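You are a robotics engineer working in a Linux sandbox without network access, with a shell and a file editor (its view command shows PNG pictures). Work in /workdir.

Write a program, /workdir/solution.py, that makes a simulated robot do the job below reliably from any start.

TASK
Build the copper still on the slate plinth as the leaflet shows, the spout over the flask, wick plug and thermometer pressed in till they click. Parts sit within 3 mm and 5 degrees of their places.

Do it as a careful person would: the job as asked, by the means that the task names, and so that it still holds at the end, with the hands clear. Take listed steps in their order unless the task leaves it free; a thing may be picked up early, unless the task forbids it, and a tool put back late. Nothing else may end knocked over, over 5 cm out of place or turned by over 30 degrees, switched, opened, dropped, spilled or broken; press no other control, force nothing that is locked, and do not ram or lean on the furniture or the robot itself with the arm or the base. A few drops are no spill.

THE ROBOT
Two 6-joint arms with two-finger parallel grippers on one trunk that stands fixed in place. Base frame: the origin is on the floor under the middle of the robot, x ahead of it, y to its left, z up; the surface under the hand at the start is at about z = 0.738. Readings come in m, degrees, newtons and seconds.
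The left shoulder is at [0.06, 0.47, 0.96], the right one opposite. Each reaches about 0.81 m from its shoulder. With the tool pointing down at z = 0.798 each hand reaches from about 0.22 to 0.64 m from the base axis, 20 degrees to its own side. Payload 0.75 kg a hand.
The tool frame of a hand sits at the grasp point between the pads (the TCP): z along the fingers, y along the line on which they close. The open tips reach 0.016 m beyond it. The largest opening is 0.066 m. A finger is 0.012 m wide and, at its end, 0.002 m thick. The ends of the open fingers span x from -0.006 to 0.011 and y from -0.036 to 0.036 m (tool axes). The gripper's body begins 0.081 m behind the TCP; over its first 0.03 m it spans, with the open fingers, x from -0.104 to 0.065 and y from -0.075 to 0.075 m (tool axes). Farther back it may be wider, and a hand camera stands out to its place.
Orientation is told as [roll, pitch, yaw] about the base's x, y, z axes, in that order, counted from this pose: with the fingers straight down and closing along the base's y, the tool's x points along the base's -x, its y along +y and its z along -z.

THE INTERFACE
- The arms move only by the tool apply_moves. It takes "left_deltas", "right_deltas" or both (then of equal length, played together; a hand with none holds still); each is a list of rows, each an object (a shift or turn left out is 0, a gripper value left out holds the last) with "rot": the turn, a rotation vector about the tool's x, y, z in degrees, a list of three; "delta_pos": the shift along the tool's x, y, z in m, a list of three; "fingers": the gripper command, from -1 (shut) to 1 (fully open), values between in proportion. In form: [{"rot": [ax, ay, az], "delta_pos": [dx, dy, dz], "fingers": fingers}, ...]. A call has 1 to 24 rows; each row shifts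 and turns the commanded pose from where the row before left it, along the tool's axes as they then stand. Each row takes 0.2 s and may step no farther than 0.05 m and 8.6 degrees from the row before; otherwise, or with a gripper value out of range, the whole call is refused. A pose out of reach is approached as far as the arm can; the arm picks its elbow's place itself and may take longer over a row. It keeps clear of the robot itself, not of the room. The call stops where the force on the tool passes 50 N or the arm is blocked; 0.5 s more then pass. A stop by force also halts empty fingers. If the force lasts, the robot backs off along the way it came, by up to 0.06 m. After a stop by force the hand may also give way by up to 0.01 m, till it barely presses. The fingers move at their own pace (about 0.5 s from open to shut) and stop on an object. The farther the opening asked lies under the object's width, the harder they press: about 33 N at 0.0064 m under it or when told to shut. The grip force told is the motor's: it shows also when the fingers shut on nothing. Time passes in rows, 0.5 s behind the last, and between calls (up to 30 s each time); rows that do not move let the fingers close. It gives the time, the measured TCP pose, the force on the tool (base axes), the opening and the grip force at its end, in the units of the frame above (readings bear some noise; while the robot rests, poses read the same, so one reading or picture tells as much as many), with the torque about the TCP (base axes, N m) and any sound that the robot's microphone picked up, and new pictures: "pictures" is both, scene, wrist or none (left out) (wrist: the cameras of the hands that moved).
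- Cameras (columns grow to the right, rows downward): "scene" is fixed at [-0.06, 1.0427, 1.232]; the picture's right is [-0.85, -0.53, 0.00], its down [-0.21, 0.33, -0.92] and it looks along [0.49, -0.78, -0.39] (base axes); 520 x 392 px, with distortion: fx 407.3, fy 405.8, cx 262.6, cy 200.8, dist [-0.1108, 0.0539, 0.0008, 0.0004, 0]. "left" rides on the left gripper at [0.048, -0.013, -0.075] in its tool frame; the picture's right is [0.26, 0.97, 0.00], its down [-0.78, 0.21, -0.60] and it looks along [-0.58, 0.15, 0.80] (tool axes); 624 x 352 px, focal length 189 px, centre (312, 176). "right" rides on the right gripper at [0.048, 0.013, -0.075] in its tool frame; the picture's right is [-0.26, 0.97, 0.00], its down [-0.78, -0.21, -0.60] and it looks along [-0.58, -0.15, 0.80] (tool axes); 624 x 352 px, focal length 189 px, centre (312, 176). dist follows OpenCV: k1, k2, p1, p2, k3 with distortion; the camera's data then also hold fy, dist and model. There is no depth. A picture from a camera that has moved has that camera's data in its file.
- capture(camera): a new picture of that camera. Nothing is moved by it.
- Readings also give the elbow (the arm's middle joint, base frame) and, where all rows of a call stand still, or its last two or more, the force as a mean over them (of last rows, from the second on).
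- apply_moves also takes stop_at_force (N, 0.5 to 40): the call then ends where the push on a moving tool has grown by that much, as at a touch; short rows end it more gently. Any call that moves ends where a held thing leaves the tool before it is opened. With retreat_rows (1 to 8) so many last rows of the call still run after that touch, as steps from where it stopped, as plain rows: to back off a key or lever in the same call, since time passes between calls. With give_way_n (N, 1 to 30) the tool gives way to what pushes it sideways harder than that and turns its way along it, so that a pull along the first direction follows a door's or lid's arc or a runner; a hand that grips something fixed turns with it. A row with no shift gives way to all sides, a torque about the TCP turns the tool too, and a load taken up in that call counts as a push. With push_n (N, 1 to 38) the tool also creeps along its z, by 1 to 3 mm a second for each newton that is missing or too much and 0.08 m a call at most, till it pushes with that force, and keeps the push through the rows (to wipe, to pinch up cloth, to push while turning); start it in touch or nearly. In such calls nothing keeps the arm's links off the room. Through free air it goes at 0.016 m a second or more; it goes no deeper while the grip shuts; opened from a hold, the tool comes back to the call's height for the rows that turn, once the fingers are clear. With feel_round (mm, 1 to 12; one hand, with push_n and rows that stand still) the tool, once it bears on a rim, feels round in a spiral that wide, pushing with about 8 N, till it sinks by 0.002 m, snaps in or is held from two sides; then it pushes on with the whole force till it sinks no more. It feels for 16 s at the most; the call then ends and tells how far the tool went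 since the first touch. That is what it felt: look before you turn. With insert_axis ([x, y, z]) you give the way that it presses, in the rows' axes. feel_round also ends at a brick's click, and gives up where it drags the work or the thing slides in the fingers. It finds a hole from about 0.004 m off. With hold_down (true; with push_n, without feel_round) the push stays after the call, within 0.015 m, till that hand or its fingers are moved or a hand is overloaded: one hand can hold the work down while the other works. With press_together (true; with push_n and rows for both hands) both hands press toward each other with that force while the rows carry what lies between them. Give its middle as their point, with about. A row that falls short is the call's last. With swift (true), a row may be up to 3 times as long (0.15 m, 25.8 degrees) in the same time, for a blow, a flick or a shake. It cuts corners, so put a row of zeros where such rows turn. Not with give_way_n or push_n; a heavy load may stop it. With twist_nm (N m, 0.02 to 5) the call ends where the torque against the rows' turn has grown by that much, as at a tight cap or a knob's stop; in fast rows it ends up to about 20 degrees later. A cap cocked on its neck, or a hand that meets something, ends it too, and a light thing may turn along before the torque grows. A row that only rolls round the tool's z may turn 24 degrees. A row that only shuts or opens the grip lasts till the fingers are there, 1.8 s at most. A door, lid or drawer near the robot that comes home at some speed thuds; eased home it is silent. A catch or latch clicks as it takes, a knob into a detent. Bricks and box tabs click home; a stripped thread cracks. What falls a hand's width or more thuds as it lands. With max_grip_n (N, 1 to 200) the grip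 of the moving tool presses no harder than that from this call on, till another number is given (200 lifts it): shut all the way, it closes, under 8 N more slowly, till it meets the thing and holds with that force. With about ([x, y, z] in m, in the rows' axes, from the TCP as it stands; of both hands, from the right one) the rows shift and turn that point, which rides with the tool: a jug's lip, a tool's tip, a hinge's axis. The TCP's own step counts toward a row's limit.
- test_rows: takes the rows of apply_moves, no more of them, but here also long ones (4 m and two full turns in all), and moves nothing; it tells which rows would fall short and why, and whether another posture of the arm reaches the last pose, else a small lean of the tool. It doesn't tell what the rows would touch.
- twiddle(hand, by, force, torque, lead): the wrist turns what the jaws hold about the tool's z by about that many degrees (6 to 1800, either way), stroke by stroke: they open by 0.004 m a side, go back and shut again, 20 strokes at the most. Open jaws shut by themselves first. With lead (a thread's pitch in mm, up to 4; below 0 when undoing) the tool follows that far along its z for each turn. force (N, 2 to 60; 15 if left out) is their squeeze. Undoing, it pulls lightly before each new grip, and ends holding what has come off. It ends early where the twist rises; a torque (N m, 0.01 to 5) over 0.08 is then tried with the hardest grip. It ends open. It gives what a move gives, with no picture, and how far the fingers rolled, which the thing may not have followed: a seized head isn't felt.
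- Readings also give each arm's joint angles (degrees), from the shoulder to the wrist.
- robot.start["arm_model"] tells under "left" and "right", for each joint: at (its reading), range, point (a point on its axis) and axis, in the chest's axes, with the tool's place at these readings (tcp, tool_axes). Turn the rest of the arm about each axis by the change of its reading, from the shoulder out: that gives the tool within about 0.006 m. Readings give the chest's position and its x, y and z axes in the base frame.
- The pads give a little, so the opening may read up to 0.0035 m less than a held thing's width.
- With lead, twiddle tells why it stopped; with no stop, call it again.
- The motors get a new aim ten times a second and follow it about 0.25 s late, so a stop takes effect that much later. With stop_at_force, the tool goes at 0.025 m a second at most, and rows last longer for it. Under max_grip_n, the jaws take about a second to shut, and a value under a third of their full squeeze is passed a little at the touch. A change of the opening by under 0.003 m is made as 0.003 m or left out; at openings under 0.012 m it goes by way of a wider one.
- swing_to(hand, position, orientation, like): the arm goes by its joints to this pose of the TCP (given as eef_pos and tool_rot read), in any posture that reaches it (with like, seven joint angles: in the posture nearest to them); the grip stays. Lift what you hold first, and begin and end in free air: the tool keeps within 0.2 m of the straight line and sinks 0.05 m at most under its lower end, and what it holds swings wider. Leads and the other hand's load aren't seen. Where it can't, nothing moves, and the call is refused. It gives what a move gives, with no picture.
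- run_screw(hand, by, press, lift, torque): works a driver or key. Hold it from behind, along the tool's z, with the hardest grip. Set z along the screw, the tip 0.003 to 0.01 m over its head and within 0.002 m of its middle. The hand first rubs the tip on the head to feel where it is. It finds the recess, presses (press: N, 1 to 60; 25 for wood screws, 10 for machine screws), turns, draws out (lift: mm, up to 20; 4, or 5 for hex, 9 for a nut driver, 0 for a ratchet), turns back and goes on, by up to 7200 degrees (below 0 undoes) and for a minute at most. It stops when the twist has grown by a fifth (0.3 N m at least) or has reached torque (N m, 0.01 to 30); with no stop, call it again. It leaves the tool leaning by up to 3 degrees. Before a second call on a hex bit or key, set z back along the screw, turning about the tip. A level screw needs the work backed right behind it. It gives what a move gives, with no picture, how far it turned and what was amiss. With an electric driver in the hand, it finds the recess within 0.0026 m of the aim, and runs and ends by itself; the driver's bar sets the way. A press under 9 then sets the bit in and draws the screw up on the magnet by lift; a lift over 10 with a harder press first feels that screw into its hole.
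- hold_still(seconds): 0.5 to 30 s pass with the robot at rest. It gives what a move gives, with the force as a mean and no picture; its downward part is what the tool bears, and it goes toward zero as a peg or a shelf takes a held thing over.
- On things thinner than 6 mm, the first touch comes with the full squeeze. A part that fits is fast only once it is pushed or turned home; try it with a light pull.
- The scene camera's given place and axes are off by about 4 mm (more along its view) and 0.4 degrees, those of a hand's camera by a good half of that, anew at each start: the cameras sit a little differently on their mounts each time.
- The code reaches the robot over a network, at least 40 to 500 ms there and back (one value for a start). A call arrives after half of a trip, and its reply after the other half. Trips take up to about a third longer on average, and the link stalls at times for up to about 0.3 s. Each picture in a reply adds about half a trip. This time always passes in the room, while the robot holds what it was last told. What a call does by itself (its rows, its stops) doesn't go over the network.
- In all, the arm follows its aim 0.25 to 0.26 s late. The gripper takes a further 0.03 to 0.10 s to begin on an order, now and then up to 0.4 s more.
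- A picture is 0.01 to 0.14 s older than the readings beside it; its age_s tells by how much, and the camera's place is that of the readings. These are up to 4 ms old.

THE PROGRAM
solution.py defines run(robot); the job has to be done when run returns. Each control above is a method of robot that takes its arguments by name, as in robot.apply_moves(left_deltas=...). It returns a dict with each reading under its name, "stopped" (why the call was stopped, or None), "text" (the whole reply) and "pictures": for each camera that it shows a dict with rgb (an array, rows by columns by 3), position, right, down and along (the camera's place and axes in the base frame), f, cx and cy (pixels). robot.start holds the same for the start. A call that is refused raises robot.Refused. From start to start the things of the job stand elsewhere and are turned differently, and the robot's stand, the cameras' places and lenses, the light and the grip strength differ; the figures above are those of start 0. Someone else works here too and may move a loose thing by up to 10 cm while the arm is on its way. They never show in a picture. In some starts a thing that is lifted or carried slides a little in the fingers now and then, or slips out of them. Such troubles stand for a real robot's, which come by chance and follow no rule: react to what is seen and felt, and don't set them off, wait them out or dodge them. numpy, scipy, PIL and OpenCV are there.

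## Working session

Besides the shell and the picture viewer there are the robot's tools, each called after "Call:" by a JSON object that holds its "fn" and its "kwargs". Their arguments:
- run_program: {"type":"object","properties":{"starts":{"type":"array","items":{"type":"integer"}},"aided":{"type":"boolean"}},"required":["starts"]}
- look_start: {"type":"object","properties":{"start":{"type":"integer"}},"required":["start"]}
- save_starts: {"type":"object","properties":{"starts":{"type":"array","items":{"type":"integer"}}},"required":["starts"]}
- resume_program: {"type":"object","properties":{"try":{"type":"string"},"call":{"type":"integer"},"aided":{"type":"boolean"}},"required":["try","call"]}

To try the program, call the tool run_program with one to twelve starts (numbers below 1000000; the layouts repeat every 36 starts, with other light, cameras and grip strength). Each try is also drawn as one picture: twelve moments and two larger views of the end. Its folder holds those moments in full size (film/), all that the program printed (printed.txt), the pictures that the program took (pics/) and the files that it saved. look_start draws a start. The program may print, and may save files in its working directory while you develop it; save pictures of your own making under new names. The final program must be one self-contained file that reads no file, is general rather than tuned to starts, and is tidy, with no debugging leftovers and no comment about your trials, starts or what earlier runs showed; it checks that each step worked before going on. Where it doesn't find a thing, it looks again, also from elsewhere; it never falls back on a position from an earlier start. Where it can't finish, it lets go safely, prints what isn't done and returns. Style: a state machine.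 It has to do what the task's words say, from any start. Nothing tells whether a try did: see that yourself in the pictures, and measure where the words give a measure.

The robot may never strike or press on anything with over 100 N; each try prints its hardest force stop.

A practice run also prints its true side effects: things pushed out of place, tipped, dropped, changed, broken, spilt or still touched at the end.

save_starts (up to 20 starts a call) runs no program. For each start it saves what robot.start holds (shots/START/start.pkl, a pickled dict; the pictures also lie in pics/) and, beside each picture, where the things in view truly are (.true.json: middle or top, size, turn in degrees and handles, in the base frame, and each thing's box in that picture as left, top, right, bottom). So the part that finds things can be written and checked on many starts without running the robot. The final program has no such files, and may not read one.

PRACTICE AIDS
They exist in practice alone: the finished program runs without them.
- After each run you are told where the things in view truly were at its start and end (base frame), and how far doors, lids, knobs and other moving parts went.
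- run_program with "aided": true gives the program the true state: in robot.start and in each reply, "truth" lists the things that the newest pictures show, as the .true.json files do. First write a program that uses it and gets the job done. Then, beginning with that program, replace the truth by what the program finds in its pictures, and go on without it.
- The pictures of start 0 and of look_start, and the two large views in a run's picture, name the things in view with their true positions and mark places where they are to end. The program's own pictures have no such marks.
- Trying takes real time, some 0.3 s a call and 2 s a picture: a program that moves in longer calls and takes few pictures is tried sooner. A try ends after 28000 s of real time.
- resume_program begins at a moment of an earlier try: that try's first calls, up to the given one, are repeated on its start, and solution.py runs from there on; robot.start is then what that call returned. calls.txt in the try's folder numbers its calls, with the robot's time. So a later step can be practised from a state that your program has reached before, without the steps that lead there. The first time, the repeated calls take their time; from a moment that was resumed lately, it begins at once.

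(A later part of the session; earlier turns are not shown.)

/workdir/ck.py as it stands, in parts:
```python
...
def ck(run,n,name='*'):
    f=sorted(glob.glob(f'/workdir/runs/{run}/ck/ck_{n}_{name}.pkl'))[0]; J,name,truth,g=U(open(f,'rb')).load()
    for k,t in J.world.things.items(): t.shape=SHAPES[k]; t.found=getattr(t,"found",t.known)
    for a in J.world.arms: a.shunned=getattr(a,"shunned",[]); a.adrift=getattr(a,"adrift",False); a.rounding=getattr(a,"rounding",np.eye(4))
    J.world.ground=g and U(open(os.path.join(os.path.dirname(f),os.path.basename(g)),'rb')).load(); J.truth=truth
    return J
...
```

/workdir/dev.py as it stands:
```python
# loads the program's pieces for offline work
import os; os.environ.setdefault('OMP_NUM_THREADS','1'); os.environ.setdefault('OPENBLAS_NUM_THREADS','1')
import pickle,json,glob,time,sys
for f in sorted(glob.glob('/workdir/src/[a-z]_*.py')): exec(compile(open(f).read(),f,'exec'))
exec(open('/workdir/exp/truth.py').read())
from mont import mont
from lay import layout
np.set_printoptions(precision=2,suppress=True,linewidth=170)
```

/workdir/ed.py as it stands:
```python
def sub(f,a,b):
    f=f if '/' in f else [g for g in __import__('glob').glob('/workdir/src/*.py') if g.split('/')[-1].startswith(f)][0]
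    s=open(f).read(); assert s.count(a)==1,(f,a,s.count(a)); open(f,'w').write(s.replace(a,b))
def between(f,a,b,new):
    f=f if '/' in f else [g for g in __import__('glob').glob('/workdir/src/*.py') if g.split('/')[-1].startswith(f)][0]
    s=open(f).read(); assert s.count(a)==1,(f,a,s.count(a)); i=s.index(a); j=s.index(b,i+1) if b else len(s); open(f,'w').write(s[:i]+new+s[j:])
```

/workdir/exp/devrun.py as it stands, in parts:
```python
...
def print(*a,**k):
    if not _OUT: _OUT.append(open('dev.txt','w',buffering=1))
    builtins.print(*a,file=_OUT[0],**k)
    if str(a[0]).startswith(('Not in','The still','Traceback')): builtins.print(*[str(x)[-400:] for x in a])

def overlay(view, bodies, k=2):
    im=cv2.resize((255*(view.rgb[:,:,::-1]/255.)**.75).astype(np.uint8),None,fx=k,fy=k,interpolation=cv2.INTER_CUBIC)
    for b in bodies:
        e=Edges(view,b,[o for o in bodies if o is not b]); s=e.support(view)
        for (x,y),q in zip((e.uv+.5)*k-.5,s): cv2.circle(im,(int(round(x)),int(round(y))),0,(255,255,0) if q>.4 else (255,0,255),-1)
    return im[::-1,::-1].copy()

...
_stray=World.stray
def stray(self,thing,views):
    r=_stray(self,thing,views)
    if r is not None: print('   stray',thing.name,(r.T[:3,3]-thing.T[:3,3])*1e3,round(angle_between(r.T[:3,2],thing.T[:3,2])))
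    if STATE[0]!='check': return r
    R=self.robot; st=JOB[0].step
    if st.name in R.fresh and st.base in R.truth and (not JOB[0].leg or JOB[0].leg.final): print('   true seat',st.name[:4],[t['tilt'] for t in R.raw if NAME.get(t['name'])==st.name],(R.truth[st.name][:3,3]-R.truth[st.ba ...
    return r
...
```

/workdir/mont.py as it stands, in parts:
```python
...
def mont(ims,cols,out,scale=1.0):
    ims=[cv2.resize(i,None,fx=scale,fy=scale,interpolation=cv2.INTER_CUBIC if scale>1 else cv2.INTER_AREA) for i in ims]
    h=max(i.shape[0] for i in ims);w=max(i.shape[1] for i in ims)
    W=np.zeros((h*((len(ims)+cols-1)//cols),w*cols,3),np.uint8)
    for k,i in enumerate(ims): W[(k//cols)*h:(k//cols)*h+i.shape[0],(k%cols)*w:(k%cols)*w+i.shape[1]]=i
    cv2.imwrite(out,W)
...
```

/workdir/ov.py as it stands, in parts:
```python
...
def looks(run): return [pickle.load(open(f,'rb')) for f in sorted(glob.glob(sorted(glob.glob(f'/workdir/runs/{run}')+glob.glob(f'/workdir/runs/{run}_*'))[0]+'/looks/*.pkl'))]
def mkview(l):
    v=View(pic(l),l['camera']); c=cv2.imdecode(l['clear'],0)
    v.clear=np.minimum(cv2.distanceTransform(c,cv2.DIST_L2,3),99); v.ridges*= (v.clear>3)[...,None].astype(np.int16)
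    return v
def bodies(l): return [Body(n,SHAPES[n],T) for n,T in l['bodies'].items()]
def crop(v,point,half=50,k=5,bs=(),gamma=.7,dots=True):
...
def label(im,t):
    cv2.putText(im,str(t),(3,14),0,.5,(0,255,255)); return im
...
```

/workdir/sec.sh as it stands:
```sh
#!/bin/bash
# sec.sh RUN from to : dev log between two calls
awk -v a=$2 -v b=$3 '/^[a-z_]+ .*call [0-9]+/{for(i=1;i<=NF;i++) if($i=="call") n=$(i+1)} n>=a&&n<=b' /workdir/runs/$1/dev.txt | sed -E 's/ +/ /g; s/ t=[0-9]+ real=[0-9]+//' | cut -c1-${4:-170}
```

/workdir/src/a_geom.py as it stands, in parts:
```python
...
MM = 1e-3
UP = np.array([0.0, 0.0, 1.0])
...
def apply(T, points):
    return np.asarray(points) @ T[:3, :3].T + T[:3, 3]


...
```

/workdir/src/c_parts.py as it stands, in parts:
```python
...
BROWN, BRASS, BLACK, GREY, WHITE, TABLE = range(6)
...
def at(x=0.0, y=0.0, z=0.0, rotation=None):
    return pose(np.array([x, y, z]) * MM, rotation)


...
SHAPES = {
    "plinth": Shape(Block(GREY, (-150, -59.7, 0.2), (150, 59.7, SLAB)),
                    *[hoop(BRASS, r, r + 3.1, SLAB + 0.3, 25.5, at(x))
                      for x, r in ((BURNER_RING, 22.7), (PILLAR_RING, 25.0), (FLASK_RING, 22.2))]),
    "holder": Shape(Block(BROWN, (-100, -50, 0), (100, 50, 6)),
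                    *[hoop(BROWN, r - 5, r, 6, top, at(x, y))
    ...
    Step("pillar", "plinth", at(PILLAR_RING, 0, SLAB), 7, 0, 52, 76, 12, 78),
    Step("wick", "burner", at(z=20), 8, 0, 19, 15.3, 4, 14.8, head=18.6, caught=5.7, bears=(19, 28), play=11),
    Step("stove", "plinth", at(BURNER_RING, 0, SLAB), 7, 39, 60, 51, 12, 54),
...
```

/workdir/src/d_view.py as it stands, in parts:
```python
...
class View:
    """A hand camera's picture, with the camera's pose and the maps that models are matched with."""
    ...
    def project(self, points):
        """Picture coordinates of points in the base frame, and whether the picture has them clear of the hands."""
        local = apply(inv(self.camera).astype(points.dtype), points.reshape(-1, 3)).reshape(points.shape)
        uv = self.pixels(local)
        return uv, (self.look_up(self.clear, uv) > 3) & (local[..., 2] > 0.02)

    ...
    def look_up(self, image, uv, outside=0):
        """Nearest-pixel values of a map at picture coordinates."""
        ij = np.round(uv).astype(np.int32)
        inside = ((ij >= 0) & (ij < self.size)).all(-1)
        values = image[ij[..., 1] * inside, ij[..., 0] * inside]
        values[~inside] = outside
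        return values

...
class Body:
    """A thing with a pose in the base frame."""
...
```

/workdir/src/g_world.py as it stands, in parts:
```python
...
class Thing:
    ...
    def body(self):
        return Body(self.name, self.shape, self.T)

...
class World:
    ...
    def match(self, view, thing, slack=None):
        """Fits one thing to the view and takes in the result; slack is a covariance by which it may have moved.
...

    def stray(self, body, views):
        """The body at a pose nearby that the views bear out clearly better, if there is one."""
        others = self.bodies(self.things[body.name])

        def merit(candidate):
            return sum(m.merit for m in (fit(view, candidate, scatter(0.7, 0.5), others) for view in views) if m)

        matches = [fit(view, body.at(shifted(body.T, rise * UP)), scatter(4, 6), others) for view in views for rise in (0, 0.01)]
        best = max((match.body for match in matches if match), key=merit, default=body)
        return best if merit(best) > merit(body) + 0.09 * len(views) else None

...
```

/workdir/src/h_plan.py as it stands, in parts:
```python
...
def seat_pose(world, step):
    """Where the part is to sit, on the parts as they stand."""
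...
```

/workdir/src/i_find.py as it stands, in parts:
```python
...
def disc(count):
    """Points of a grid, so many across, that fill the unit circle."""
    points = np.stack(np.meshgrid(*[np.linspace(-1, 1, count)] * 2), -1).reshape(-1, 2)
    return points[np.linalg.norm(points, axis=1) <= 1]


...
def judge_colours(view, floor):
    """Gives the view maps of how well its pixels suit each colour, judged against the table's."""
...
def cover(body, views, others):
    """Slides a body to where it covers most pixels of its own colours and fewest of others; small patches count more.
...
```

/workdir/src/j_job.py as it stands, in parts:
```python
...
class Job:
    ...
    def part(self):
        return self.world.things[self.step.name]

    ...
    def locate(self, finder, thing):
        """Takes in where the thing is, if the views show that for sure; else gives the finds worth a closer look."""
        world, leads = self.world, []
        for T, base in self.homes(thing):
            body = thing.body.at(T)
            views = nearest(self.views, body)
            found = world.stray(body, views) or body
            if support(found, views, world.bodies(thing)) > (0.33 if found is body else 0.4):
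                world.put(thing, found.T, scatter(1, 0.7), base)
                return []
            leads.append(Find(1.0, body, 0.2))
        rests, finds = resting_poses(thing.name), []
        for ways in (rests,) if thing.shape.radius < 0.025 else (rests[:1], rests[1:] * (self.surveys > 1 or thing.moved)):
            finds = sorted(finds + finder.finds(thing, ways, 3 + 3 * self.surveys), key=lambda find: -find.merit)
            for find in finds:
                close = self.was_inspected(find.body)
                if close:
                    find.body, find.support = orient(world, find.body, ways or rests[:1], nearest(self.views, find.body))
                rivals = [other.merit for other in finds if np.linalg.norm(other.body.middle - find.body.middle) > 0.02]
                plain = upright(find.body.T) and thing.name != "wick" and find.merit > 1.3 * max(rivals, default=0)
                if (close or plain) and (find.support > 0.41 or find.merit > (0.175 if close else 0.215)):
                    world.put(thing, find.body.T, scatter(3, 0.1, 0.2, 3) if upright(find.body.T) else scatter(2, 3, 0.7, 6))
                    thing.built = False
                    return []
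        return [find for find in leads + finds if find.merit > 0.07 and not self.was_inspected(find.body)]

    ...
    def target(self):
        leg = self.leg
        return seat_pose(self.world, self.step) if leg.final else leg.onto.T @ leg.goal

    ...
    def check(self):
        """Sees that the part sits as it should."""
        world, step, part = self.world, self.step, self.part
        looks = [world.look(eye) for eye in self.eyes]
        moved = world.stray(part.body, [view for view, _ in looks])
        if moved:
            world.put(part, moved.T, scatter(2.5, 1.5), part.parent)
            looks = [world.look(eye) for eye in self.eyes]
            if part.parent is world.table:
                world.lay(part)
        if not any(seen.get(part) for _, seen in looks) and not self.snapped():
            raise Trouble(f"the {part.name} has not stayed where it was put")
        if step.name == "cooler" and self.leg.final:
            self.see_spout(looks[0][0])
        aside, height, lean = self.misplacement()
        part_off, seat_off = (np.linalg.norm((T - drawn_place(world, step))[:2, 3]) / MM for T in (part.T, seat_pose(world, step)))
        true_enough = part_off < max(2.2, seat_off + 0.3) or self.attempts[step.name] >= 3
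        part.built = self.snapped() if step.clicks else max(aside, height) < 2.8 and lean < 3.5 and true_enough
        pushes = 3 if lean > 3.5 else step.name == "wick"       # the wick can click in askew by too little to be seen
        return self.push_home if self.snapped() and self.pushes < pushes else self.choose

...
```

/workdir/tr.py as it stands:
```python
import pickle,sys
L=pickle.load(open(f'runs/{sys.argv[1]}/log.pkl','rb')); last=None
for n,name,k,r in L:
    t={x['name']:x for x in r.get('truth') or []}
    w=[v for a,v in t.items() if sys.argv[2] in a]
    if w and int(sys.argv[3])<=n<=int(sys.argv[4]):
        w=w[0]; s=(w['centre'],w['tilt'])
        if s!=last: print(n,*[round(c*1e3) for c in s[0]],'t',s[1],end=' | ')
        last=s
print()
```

```bash
cd /workdir && cat hp.py | head -30; cat ck.py | head -20; sed -n 1,60p src/d_view.py; ./sec.sh 056_start216 310 400 200 | grep -v travel | head -60
```

```text
import glob,re,sys,numpy as np,collections
tot=collections.Counter(); vals=collections.defaultdict(list)
for f in sorted(glob.glob('runs/0[3-9]*/dev.txt')):
    run=f.split('/')[1]
    if int(run[:3])<36: continue
    st=None; hand=None; out=[]
    for l in open(f):
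        w=l.split()
        if not w: continue
        if not l.startswith(' ') and len(w)>2 and w[2]=='call':
            st,name=w[0],w[1]
            if st=='approach': hand=w[6][0]
        elif w[0]=='look' and st in('lift','heave','carry','align','insert') and w[2]==hand and 'err vs' in l:
            m=[(float(a),int(b)) for a,b in re.findall(name[:4]+r'\(([\d.]+),(\d+),',l)]
            e=np.linalg.norm([float(x) for x in re.findall(r'\[([^\]]*)\]',l)[0].split()])
            best=max(m) if m else (0,0)
            vals[name].append(best)
            if best[0]<0.29 or e>6: out.append(f"{st[:3]}:{name[:4]}@{w[1]} {best} e{e:.0f}")
    if out: print(run,'; '.join(out)[:330])
for n,v in vals.items(): v=np.array(v); print(n,len(v),np.percentile(v[:,0],[1,5,50]).round(2),np.percentile(v[:,1],[1,5,50]))
from ov import *
import types
class U(pickle.Unpickler):
    def find_class(s,m,n): return globals()[n] if n in('Job','World','Arm','Thing','Step','Leg','Ground','Body','Shape','Lathe','Block') else super().find_class(m,n)
def ck(run,n,name='*'):
    f=sorted(glob.glob(f'/workdir/runs/{run}/ck/ck_{n}_{name}.pkl'))[0]; J,name,truth,g=U(open(f,'rb')).load()
    for k,t in J.world.things.items(): t.shape=SHAPES[k]; t.found=getattr(t,"found",t.known)
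    for a in J.world.arms: a.shunned=getattr(a,"shunned",[]); a.adrift=getattr(a,"adrift",False); a.rounding=getattr(a,"rounding",np.eye(4))
    J.world.ground=g and U(open(os.path.join(os.path.dirname(f),os.path.basename(g)),'rb')).load(); J.truth=truth
    return J
ST={s.name:s for s in STEPS}
def gmap(W):
    G=W.ground; im=np.dstack([G.room*0,np.minimum(G.room*4000,120),G.height*850]).astype(np.uint8)
    for b in W.bodies():
        c=np.round((apply(b.T,b.shape.points)-G.origin)/CELL).astype(int); im[c[:,0],c[:,1]]=255,200,200
    return im[::-1,::-1].copy()
if __name__=='__main__':
    mont([label(gmap(ck(*a.split(':')).world),a) for a in sys.argv[1:]],3,'v/o.png',1.4)


# ---------------------------------------------------------------- pictures

def packed(image):
    return np.round(np.clip(image, -7.9, 7.9) * 4096).astype(np.int16)


def sample(image, u, v):
    """Values of a packed map between its pixels."""
    return cv2.remap(image, u.astype(np.float32), v.astype(np.float32), cv2.INTER_LINEAR,
                     borderMode=cv2.BORDER_REPLICATE) / np.float32(4096)


class View:
    """A hand camera's picture, with the camera's pose and the maps that models are matched with."""

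    def __init__(self, picture, camera, hands=()):
        self.rgb, self.camera = picture["rgb"], camera
        self.f, self.centre = picture["f"] * 1.003, np.array([picture["cx"], picture["cy"]]) - 0.5
        self.size = np.array(self.rgb.shape[1::-1])
        blind = np.zeros(self.rgb.shape[:2], np.uint8)
        for piece in hands:
            local = apply(inv(camera), piece)
            if local[:, 2].mean() > 0.012:
                cv2.fillConvexPoly(blind, cv2.convexHull(np.round(self.pixels(local)).astype(np.int32)), 1)
        self.clear = np.minimum(cv2.distanceTransform(1 - blind, cv2.DIST_L2, 3), 99).round().astype(np.uint8)
        smooth = cv2.GaussianBlur(self.rgb.astype(np.float32), (0, 0), 0.7)
        level = cv2.GaussianBlur(smooth.mean(2), (0, 0), 2.0) + 14.0
        soft = cv2.GaussianBlur(smooth, (0, 0), 1.5) + 14.0
        slopes = []
        for dx, dy in ((1, 0), (0, 1)):
            d = cv2.Sobel(smooth, cv2.CV_32F, dx, dy, scale=1 / 8)
            rel = d / soft
            slopes.append(cv2.merge([0.7 * d.mean(2) / level, 1.3 * (rel[..., 0] - rel[..., 1]),
                                     0.7 * (rel[..., 2] - rel[..., 1])]))
        gx, gy = slopes
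        self.gx, self.gy = packed(gx), packed(gy)
        xx, yy, xy = (gx ** 2).sum(2), (gy ** 2).sum(2), (gx * gy).sum(2)
        power = xx + yy
        self.grain = max(0.006, 1.6 * math.sqrt(np.percentile(power[self.clear > 4], 40)))
        scale = 1.6 * cv2.GaussianBlur(power, (0, 0), 1.6) + (2 * self.grain) ** 2
        self.ridges = packed(cv2.merge([(xx - yy) / scale, 2 * xy / scale]) * (self.clear > 3)[..., None])
        self.arm = self.q = self.colours = None
        self._blurred = {}

    def pixels(self, points):
        """Picture coordinates of points given in the camera's frame."""
        return points[..., :2] / np.maximum(points[..., 2:], 0.004) * self.f + self.centre

    def project(self, points):
        """Picture coordinates of points in the base frame, and whether the picture has them clear of the hands."""
        local = apply(inv(self.camera).astype(points.dtype), points.reshape(-1, 3)).reshape(points.shape)
        uv = self.pixels(local)
        return uv, (self.look_up(self.clear, uv) > 3) & (local[..., 2] > 0.02)

    def rays(self, uv):
        """Unit rays through pixels, in the base frame."""
        return unit(np.c_[(uv - self.centre) / self.f, np.ones(len(uv))]) @ self.camera[:3, :3].T

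press wick call 310
 push 311 at [-0.7 0.1 6.5] F 6.4 7.1
 push 312 at [ 0.2 -0. 5.6] F 9.3 9.5
 push 313 at [1.2 0.3 3.2] F 11.9 10.7
 push 314 at [1.2 0.4 3. ] F 10.4 9.5
 push 315 at [0.4 0.5 2.8] F 12.4 10.8
 push 316 at [-0.1 1.1 1.6] F 14.5 12.6
 push 317 at [-1. 1.5 1.3] F 12.3 10.8
 push 318 at [-1. 1.6 1.1] F 13.2 12.5
 look 319 l 0.3s burn(0.61,151,11) wick(0.56,75,9) wick(0.6,71,2) | err vs burn [ 0.3 -0.1 -1.9] tilt 2.5/[8]
 look 320 r 0.2s burn(0.45,78,2) | err vs burn [ 0.4 -0.2 -1.9] tilt 2.5/[8]
release wick call 320
check wick call 323
 look 324 l 0.2s burn(0.62,190,2) wick(0.2,105,4) | err vs burn [-38. -67.3 13.3] tilt 0.3/[90]
 look 325 r 0.1s burn(0.44,88,1) wick(0.24,55,4) | err vs burn [-38. -67.3 13.3] tilt 0.3/[90]
 stray wick [-3. -3.3 -7.2] 3
 true seat wick [90] [-62.1 46.1 -11. ] pl [-61.7 46.5 -10.5] est [-0.4 -0.3 2.4]
 look 326 l 0.2s burn(0.62,183,1) wick(0.32,89,2) | err vs burn [-41.4 -67.3 5.8] tilt 2.8/[90]
 look 327 r 0.1s burn(0.45,70,2) wick(0.33,42,1) | err vs burn [-40.9 -67.2 4.3] tilt 3.0/[90]
choose wick call 327
approach wick call 327 left onto=burner risk=0 cost=2.3 q=[-37. 37. 88. 2. 58. 13.]
 look 331 l 0.2s burn(0.57,164,1) wick(0.29,76,0) wick(0.41,73,0) | err vs plin [-40.9 -64.7 3.7] tilt 3.0/[90]
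poise wick call 331
 look 333 l 0.1s burn(0.58,155,1) wick(0.37,95,2) wick(0.36,96,1) | err vs plin [-40.7 -64.4 3.3] tilt 3.1/[90]
 settle 1x [0.2 0.1 0.7] [ 0.5 -0.3 0. ]
 look 335 l 0.2s burn(0.64,167,2) wick(0.41,88,1) wick(0.36,93,1) | err vs plin [-40.5 -64.4 3. ] tilt 3.0/[90]
grasp wick call 335
 settle 8x [-0.7 1.6 -1.9] [ 0. 0.1 -0.1]
lift wick call 345
 look 347 l 0.1s burn(0.31,138,8) wick(0.29,81,3) wick(0.38,80,18) | err vs plin [-39.4 -59.6 37.9] tilt 4.5/[90]
carry wick call 347
 look 349 l 0.1s burn(0.23,191,2) wick(0.27,82,1) wick(0.21,78,4) | err vs burn [-31.7 -65.3 94. ] tilt 0.9/[90]
align wick call 349
 look 353 r 0.1s burn(0.14,101,2) siev(0.27,52,0) wickNone | err vs burn [-31.7 -65.3 94. ] tilt 0.9/[90]
 settle 3x [ 1. -0.4 1.8] [ 0.1 -0.3 -0.2]
TROUBLE 358 align the wick has swung between the fingers
recover wick call 358
put_aside wick call 358
carry wick call 360
 look 363 l 0.2s wick(0.31,82,3) wick(0.36,83,3) | err vs burn [-220.5 -450.9 5.9] tilt 2.1/[90]
set_down wick call 363
 settle 12x [-2.2 4.2 -5.8] [ 0.8 0.5 -0. ]
 sink 379 True 3.2,-5.6,10.3(F34.9) 3.2,-5.5,10.3(o0.26 F27.5) 3.2,-5.6,10.3(o0.50 F28.9) 3.3,-5.6,10.3(o0.76 F33.0)
release wick call 379
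 STOPPED 381 None ["left hand out of reach, approached as far as the arm can: row 1 (row 1: the arm can't take that pose from this posture; short by 0.0 m and 4.0 degrees)"]
check wick call 382
 look 383 l 0.1s wick(0.08,100,1) | err vs burn [-208.7 -458.4 -48.8] tilt 0.0/[90]
 stray wick [-0.7 9.6 3.5] 6
 look 384 l 0.1s wick(0.36,92,0) | err vs burn [-209.5 -448.8 -45.8] tilt 5.7/[90]
choose wick call 384
survey wick call 384
```

```bash
cd /workdir && sed -n 1,25p ov.py | cut -c1-260; cat > z.py <<'E'
from ck import *
import types
def stub(view,T):
    pts=apply(T,(disc(5)@np.eye(2,3)*3+25*UP)*MM)
    uv,seen=view.project(pts)
    c=view.look_up(view.colours,uv).astype(float)
    return np.sort(c[:,WHITE]*seen)[-3:].mean(), np.sort(c[:,GREY]*seen)[-3:].mean(), seen.mean()
for f in sorted(glob.glob('runs/0[3-9]*/dev.txt')):
    run=f.split('/')[1]
    if int(run[:3])<39 or not os.path.exists(f'runs/{run}/ck/ck_0_begin.pkl'): continue
    c=sorted(glob.glob(f'runs/{run}/ck/ck_*_approach.pkl'))
    if not c: continue
    try: J=ck(run,c[0].split('ck_')[1].split('_')[0],'approach')
    except Exception as e: print(run,e); continue
    o=[]
    for lf in sorted(glob.glob(f'runs/{run}/looks/*.pkl'))[:130]:
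        l=pickle.load(open(lf,'rb'))
        if l['state']!='check' or l['step'] not in('burner','wick'): continue
        pic=dict(l['pic'],rgb=cv2.imdecode(l['pic']['rgb'],1)); v=View(pic,l['camera']); v.clear=np.minimum(cv2.distanceTransform(cv2.imdecode(l['clear'],0),cv2.DIST_L2,3),99).astype(np.uint8)
        v.arm=J.world.arms[l['hand']=='right']; judge_colours(v,l['floor'])
        T=l['bodies']['wick'] if l['step']=='wick' else l['bodies']['burner']@at(z=22)
        if np.linalg.norm((T-l['bodies']['burner'])[:2,3])>.01: continue
        w,g,s=stub(v,T); others=[Body(n,SHAPES[n],t) for n,t in l['bodies'].items() if n!='wick']
        o.append(f"{l['step'][0]}:{w*100:.0f},{g*100:.0f},{s*10:.0f}c{cover(Body('wick',SHAPES['wick'],T),[v],others)[0]*100:.0f}")
    print(run[9:],*o)
E
python z.py
```

```text
from dev import *
def pic(l): return dict(l['pic'],rgb=cv2.imdecode(l['pic']['rgb'],1))
def looks(run): return [pickle.load(open(f,'rb')) for f in sorted(glob.glob(sorted(glob.glob(f'/workdir/runs/{run}')+glob.glob(f'/workdir/runs/{run}_*'))[0]+'/looks/*.pkl'))]
def mkview(l):
    v=View(pic(l),l['camera']); c=cv2.imdecode(l['clear'],0)
    v.clear=np.minimum(cv2.distanceTransform(c,cv2.DIST_L2,3),99); v.ridges*= (v.clear>3)[...,None].astype(np.int16)
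    return v
def bodies(l): return [Body(n,SHAPES[n],T) for n,T in l['bodies'].items()]
def crop(v,point,half=50,k=5,bs=(),gamma=.7,dots=True):
    uv=v.pixels(apply(inv(v.camera),point)); x,y=np.round(uv).astype(int)
    pad=cv2.copyMakeBorder(v.rgb,400,400,400,400,cv2.BORDER_CONSTANT)
    x=int(np.clip(x,-300,900)); y=int(np.clip(y,-300,650))
    im=pad[y+400-half:y+400+half,x+400-half:x+400+half]
    im=cv2.resize((255*(im[:,:,::-1]/255.)**gamma).astype(np.uint8),None,fx=k,fy=k,interpolation=cv2.INTER_CUBIC)
    if dots:
      for b in bs:
        e=Edges(v,b,[o for o in bs if o is not b]); s=e.support(v)
        for (a,c),q in zip((e.uv-[x-half,y-half]+.5)*k-.5,s): cv2.circle(im,(int(round(a)),int(round(c))),1 if k>3 else 0,(255,255,0) if q>.4 else (255,0,255),-1)
    return im[::-1,::-1].copy()
def label(im,t):
    cv2.putText(im,str(t),(3,14),0,.5,(0,255,255)); return im
if __name__=='__main__':
    run,name,half,k=sys.argv[1],sys.argv[2],int(sys.argv[3]),int(sys.argv[4]); ns=[int(a) for a in sys.argv[5:] if a.isdigit()]
    L=looks(run); ims=[]
    for l in L:
102 b:0,13,10c5 b:0,77,10c2 w:100,100,10c9 w:100,100,10c11 w:100,100,10c12
106 b:0,0,10c4 b:0,0,10c-1 w:100,100,10c16 w:100,100,10c10 w:100,100,10c14
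107 b:33,33,10c6 b:0,17,10c-0 w:100,100,10c14 w:100,100,10c10 w:100,100,10c14
126 b:0,0,10c6 b:0,0,10c12 w:100,100,10c13 w:100,100,10c11 w:100,100,10c14
130 b:0,2,10c4 b:0,0,10c2 w:100,100,10c16 w:100,100,10c10 w:100,100,10c17 w:100,100,10c10 w:100,100,10c14 w:100,100,10c14 w:100,100,10c14 w:100,100,10c13
113 b:24,100,10c5 b:0,0,10c5 w:100,100,10c14 w:100,100,10c10 w:100,100,10c15
124 b:0,100,10c4 b:0,0,10c5 w:100,100,10c8 w:100,100,10c12 w:100,100,10c14
127 b:0,0,10c4 b:0,0,10c-2 w:100,100,10c11 w:100,100,10c12 w:64,64,10c8
129 b:0,0,10c6 b:0,0,0c4 w:86,100,10c13 w:33,100,5c8 w:100,100,10c10
140 b:0,0,10c4 b:100,100,10c6 b:0,0,10c4 w:100,100,10c11 w:99,99,10c10 w:100,100,10c6
183
136 b:0,70,10c6 b:0,0,0c4 w:100,100,10c13 w:100,100,10c7 w:98,100,10c13
147 b:0,0,10c4 b:0,0,10c3 b:0,0,10c-2 w:100,100,10c14 w:100,100,10c13 w:94,100,10c11
151 b:0,100,10c3 b:0,0,10c2 w:100,100,10c14 w:100,100,10c6 w:100,100,10c15
158 b:33,33,10c7 b:26,100,10c5 w:100,100,10c14 w:93,93,10c8 w:100,100,10c14 w:100,100,10c15 w:100,100,10c14 w:100,100,10c13
208 b:0,100,10c4 b:0,0,0c2 w:100,100,10c13 w:100,100,10c9 w:88,100,10c13
209 b:0,0,10c4 b:0,44,10c3 b:0,0,10c-1 w:100,100,10c9 w:31,47,10c5 w:0,0,10c6 w:0,0,10c6 w:58,69,10c7 w:31,42,10c6
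210 b:0,40,10c5 b:0,99,10c3
211 b:0,0,10c4 b:0,12,10c2 w:36,65,10c9 w:72,100,10c8 w:99,99,10c12
212 b:0,0,10c5 b:100,100,10c6 b:0,0,10c4 w:100,100,10c13 w:100,100,10c12 w:100,100,10c13
213 b:100,100,10c8 b:0,100,10c7 w:100,100,10c12 w:18,18,10c8 w:100,100,10c13 w:100,100,10c9 w:100,100,10c8 w:69,69,10c10 w:92,92,10c12 w:40,40,10c12 w:100,100,10c12 w:84,84,10c10 w:0,100,10c3
214 b:0,0,10c5 b:11,30,10c7 w:100,100,10c15 w:100,100,10c9 w:100,100,10c14
215 b:0,0,10c5 b:0,45,10c-1 w:100,100,10c15 w:30,85,10c8 w:100,100,10c15 w:100,100,10c10 w:57,83,10c11 w:64,76,10c11 w:100,100,10c13
216 b:33,33,10c6 b:0,0,10c1 w:22,52,10c5 w:0,0,10c4 w:0,0,10c6 w:0,0,10c3
217 b:0,0,10c4 b:0,0,10c4 b:0,0,10c5 w:100,100,10c12 w:100,100,10c11 w:100,100,10c16
218 b:0,62,10c10 b:0,100,10c6 w:100,100,10c12 w:100,100,10c10 w:87,100,10c12
```

```bash
cd /workdir && cat > e.py <<'E'
from ed import *
sub('g_','''    def stray(self, body, views):
        """The body at a pose nearby that the views bear out clearly better, if there is one."""''','''    def stray(self, body, views, seat):
        """The body at a pose nearby, but not sunk into its seat, that the views bear out clearly better, if there is one."""''')
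sub('g_',"best = max((match.body for match in matches if match), key=merit, default=body)","best = max((match.body for match in matches if match and (match.body.T - seat)[2, 3] > -0.003), key=merit, default=body)")
sub('j_',"world.stray(body, views) or body","world.stray(body, views, T) or body")
sub('j_',"moved = world.stray(part.body, [view for view, _ in looks])","moved = world.stray(part.body, [view for view, _ in looks], self.target())")
sub('j_',"return seat_pose(self.world, self.step) if leg.final else leg.onto.T @ leg.goal","return leg.onto.T @ leg.goal if leg and not leg.final else seat_pose(self.world, self.step)")
sub('c_',"caught=5.7, bears=(19, 28)","caught=7.2, bears=(8, 3)")
E
python e.py; sed -i 's/def stray(self,thing,views):/def stray(self,thing,views,seat):/; s/r=_stray(self,thing,views)/r=_stray(self,thing,views,seat)/' exp/devrun.py; ./ds.sh 056_start216 | cut -c1-2500; ./sec.sh 056_start216 384 520 200 | grep -v -E "travel|settle" | head -60
```

```text
== 056_start216
surv@8 no-pipe no-wick insp@52 | burn@59Lc1 | flas@118Rc1 | pill@167Lc1 | wick@228R>tc6 stray wick [ 0.9 -0.2 3.9] 3 | wick@264Lc1 stray wick [-3. -3.3 -7.2] 3 t90 s77.3z-11 p77.3 e0.5 | wick@327Lc2 <TROUBLE 358 align the wick has swung between the fingers> put_@358 stray wick [-0.7 9.6 3.5] 6 surv@384 stray burner [-3.6 -6.9 -8.2] 9 no-burn insp@430 insp@436 insp@443 surv@453 insp@498 ?burn | burn@504L>tc8 <TROUBLE 535 grasp the fingers missed the burner> surv@537 stray burner [-7.4 1.4 1.4] 13 no-burn insp@582 insp@589 surv@598 insp@644 surv@650 insp@697 ?burn | burn@703L>tc8 <TROUBLE 734 grasp the fingers missed the burner> surv@736 stray burner [-6.4 -2.4 -6.6] 7 no-wick insp@781 insp@789 | burn@797Lc1 <TROUBLE 841 carry the burner can't be set down as it is held> put_@841 <TROUBLE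 841 put_aside there is no free spot for the burner> put_@841 <TROUBLE 841 put_aside there is no free spot for the burner> put_@841 <TROUBLE 841 put_aside there is no free spot for the burner> surv@847 stray burner [-7.2 1.8 1.2] 13 | burn@893Lc1 retr@967 retr@990 retr@1013 retr@1040 retr@1066 retr@1092 retr@1121 retr@1146 retr@1170 retr@1197 <TROUBLE 1198 retry the burner does not go in> put_@1198 <TROUBLE 1201 put_aside there is no free spot for the burner> put_@1201 <TROUBLE 1201 put_aside there is no free spot for the burner> put_@1201 <TROUBLE 1201 put_aside there is no free spot for the burner> surv@1211 stray burner [ 10.5 -20.7 6.2] 3 | burn@1256Lc1 <TROUBLE 1274 poise the burner is not where it was> surv@1276 stray burner [-5.9 -1.5 -7. ] 5 | burn@1321Lc1 <TROUBLE 1326 poise the burner is not where it was> surv@1328 stray burner [-5.7 0.6 1.9] 8 no-burn insp@1374 | burn@1380Lc1 | burn@1383Lc1 retr@1453 retr@1476 retr@1499 retr@1527 retr@1549 retr@1571 retr@1597 retr@1620 retr@1642 retr@1669 <TROUBLE 1670 retry the burner does not go in> put_@1670 <TROUBLE 1672 put_aside there is no free spot for the burner> put_@1672 <TROUBLE 1672 put_aside there is no free spot for the burner> put_@1672 <TROUBLE 1672 put_aside there is no free spot for the burner> <Not in place: burner, wick, stove, boiler, sieve, column, dome, cooler> <VERDICT burner 13.4 z7.5 t0 y-0; wick 79.5 z-10.5 t90 y0; stove 198.0 z-19.5 t0 y0; boiler 346.9 z-69.5 t0 y-0; sieve 137.0 z-130.0 t0 y-0; column 192.5 z-139.5 t0 y0; do>
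choose wick call 384
survey wick call 384
calibrate wick call 430
review wick call 430
 review 20 ['burner']
search wick call 430
 stray burner [-3.6 -6.9 -8.2] 9
 find burner no 6,23@43,19t0 9,14@46,24t0 7,12@35,2t0*12mm 14,29@53,29t180 11,18@27,4t90 8,14@34,0t90*17mm 2s
inspect wick call 430
 look 432 l 0.2s wick(0.13,55,4) | err vs burn [-205.2 -446.6 -48.3] tilt 0.1/[90]
 look 434 l 0.1s wick(0.16,88,1) | err vs burn [-205.2 -446.7 -48.3] tilt 0.1/[90]
 look 436 l 0.1s | err vs burn [-205.1 -446.7 -48.3] tilt 0.1/[90]
search wick call 436
 find burner no 7,41@44,20t180 11,11@36,4t0*27mm 7,12@46,26t0 12,31@53,29t180 11,20@27,4t90 15,14@35,2t90*15mm 3s
inspect wick call 436
 look 438 l 0.1s | err vs burn [-205.1 -446.7 -48.3] tilt 0.1/[90]
 look 440 l 0.1s | err vs burn [-205. -446.7 -48.3] tilt 0.1/[90]
 look 443 l 0.1s | err vs burn [-205.1 -446.7 -48.3] tilt 0.1/[90]
search wick call 443
 find burner no 11,17@36,2t0*13mm 5,11@24,3t0 7,10@47,24t0 10,24@30,28t90 11,20@53,29t90 12,14@26,4t90 3s
inspect wick call 443
 look 447 l 0.1s | err vs burn [-205. -446.7 -48.3] tilt 0.1/[90]
 look 450 l 0.2s | err vs burn [-205. -446.6 -48.3] tilt 0.1/[90]
 look 453 l 0.1s | err vs burn [-205. -446.6 -48.3] tilt 0.1/[90]
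search wick call 453
 find burner no 7,27@44,21t180 6,30@54,29t180 7,9@46,26t0 9,17@34,1t90*14mm 11,15@26,4t90 5,20@46,23t180 5s
choose wick call 453
survey burner call 453
calibrate burner call 498
review burner call 498
 review 20 []
search burner call 498
 find burner no 14,16@36,2t0*12mm 6,13@46,25t0 5,12@65,-20t0 18,21@36,2t90*12mm 5,22@53,29t180 7,17@37,61t90 2s
inspect burner call 498
 look 500 l 0.2s plin(0.61,580,2) wick(0.28,65,3) | err vs plin [ 83.5 188.9 19.3] tilt 0.3/[0]
 look 502 l 0.1s plin(0.6,549,1) wick(0.18,84,1) | err vs plin [ 83.5 188.9 19.3] tilt 0.3/[0]
 look 504 l 0.1s plin(0.62,562,9) | err vs plin [ 83.4 188.8 19.3] tilt 0.3/[0]
search burner call 504
 find burner YES 4,19@31,29t0 5,13@35,60t0 7,11@47,26t0 5,46@43,20t180 8,26@52,29t180 7,22@37,62t90 4s
 review 23 ['burner']
search burner call 504
choose burner call 504
approach burner call 504 left onto=table risk=0 cost=8.0 q=[-56. 43. 99. 61. 59. 39.]
 look 510 l 0.1s plin(0.59,253,2) burn(0.19,115,7) burn(0.56,111,2) | err vs plin [ 79.7 190.1 45.7] tilt 173.7/[0]
poise burner call 510
 look 512 l 0.1s plin(0.58,276,1) burn(0.59,122,8) burn(0.6,128,2) | err vs plin [ 79. 189.7 45.4] tilt 173.8/[0]
 look 525 l 0.1s plin(0.58,257,1) burn(0.61,125,5) burn(0.62,127,1) | err vs plin [ 78.8 189.7 45.2] tilt 173.8/[0]
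```

```bash
cd /workdir && cat > z.py <<'E'
from ov import *
L={l['n']:l for l in looks('056_start216') if l['n'] in (383,443,512,839,965,1450)}
print(L.keys())
ims=[]
for n,l in L.items():
    v=mkview(l); ims.append(label(overlay(v,bodies(l),1),n))
mont(ims,2,'v/o.png',1)
E
python z.py; python tr.py 056_start216 burner 340 900 | tail -12;  python tr.py 056_start216 plinth 340 1700 | tail
```

```text
dict_keys([383, 443, 512])
340 437 199 772 t 0 | 345 438 199 772 t 0 | 346 438 203 806 t 1 | 347 437 203 806 t 1 | 348 441 199 817 t 3 | 354 436 200 785 t 3 | 355 439 198 795 t 3 | 356 439 195 795 t 4 | 357 437 197 794 t 4 | 358 438 198 794 t 4 | 361 323 41 830 t 32 | 362 348 3 774 t 31 | 363 349 2 775 t 31 | 364 354 -6 755 t 12 | 365 353 -5 752 t 1 | 366 353 -4 752 t 1 | 367 353 -3 752 t 0 | 368 353 -4 752 t 0 | 380 353 -3 752 t 0 | 381 357 -3 752 t 0 | 382 352 11 752 t 0 | 802 354 10 752 t 0 | 803 354 9 752 t 0 | 804 355 8 752 t 0 | 805 356 10 752 t 0 | 806 356 11 752 t 0 | 820 356 12 752 t 0 | 821 356 13 752 t 0 | 839 364 19 752 t 1 | 840 365 31 762 t 1 | 842 368 35 754 t 0 | 843 369 35 752 t 1 | 844 369 34 752 t 1 | 846 369 34 752 t 0 | 849 374 44 752 t 0 | 
340 446 115 751 t 0 | 345 447 115 751 t 0 | 535 458 103 751 t 0 | 735 457 103 751 t 0 | 967 457 102 751 t 0 | 1328 455 102 751 t 0 | 1377 454 102 751 t 0 | 1444 455 102 751 t 0 | 1547 458 99 751 t 0 | 1550 460 98 751 t 0 | 1595 461 98 751 t 0 | 1621 462 98 751 t 0 | 1670 463 97 751 t 0 | 1678 463 99 751 t 0 | 1679 465 99 751 t 0 | Traceback (most recent call last):
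  File "/workdir/z.py", line 6, in <module>
    v=mkview(l); ims.append(label(overlay(v,bodies(l),1),n))
                                  ^^^^^^^
NameError: name 'overlay' is not defined. Did you mean: 'overlap'?
```

```bash
cd /workdir && ls runs/056_start216/looks | tr '\n' ' ' | sed 's/.pkl//g' | cut -c200-900; cat > z.py <<'E'
from ov import *
ims=[]
for n,pt in ((432,None),(443,[.352,.011,.75]),(450,[.352,.011,.75]),(512,'b'),(801,'b'),(841,'b')):
    fs=sorted(glob.glob('runs/056_start216/looks/*.pkl'),key=lambda f:abs(int(f[-8:-4])-n)); l=pickle.load(open(fs[0],'rb'))
    v=mkview(l); p=l['bodies']['burner'][:3,3] if isinstance(pt,str) else np.array(pt or [.42,.15,.75])
    ims.append(label(crop(v,p,110,2,bodies(l)),l['n']))
mont(ims,3,'v/o.png',1)
E
python z.py
```

```text
 0205 0212 0213 0227 0228 0236 0238 0242 0247 0251 0263 0264 0271 0273 0283 0288 0291 0294 0299 0300 0303 0304 0319 0320 0324 0325 0326 0327 0331 0333 0335 0347 0349 0353 0363 0383 0384 0432 0434 0436 0438 0440 0443 0447 0450 0453 0500 0502 0504 0510 0512 0525 0584 0587 0589 0592 0595 0598 0646 0648 0650 0699 0701 0703 0709 0711 0724 0784 0787 0789 0793 0795 0797 0801 0803 0816 0829 0841 0897 0899 0912 0924 0927 0931 0945 0946 0949 0950 0969 0970 0973 0974 0992 0993 0996 0997 1015 1016 1019 1022 1023 1042 1043 1046 1047 1068 1069 1072 1073 1094 1095 1099 1102 1103 1123 1124 1127 1128 1148 1149 1152 1153 1172 1173 1176 1179 1180 1259 1261 1274 1324 1326 1376 1378 1380 1383 1386 1388 1401 1413 Traceback (most recent call last):
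  File "/workdir/z.py", line 6, in <module>
    ims.append(label(crop(v,p,110,2,bodies(l)),l['n']))
                     ~~~~^^^^^^^^^^^^^^^^^^^^^
  File "/workdir/ov.py", line 14, in crop
    im=cv2.resize((255*(im[:,:,::-1]/255.)**gamma).astype(np.uint8),None,fx=k,fy=k,interpolation=cv2.INTER_CUBIC)
cv2.error: OpenCV(4.12.0) /io/opencv/modules/imgproc/src/resize.cpp:4208: error: (-215:Assertion failed) !ssize.empty() in function 'resize'
```

```bash
cd /workdir && sed -i 's/x=int(np.clip(x,-300,900)); y=int(np.clip(y,-300,650))/x=int(np.clip(x,-250,850)); y=int(np.clip(y,-250,600))/' ov.py && python z.py
```

```text
(no output)
```

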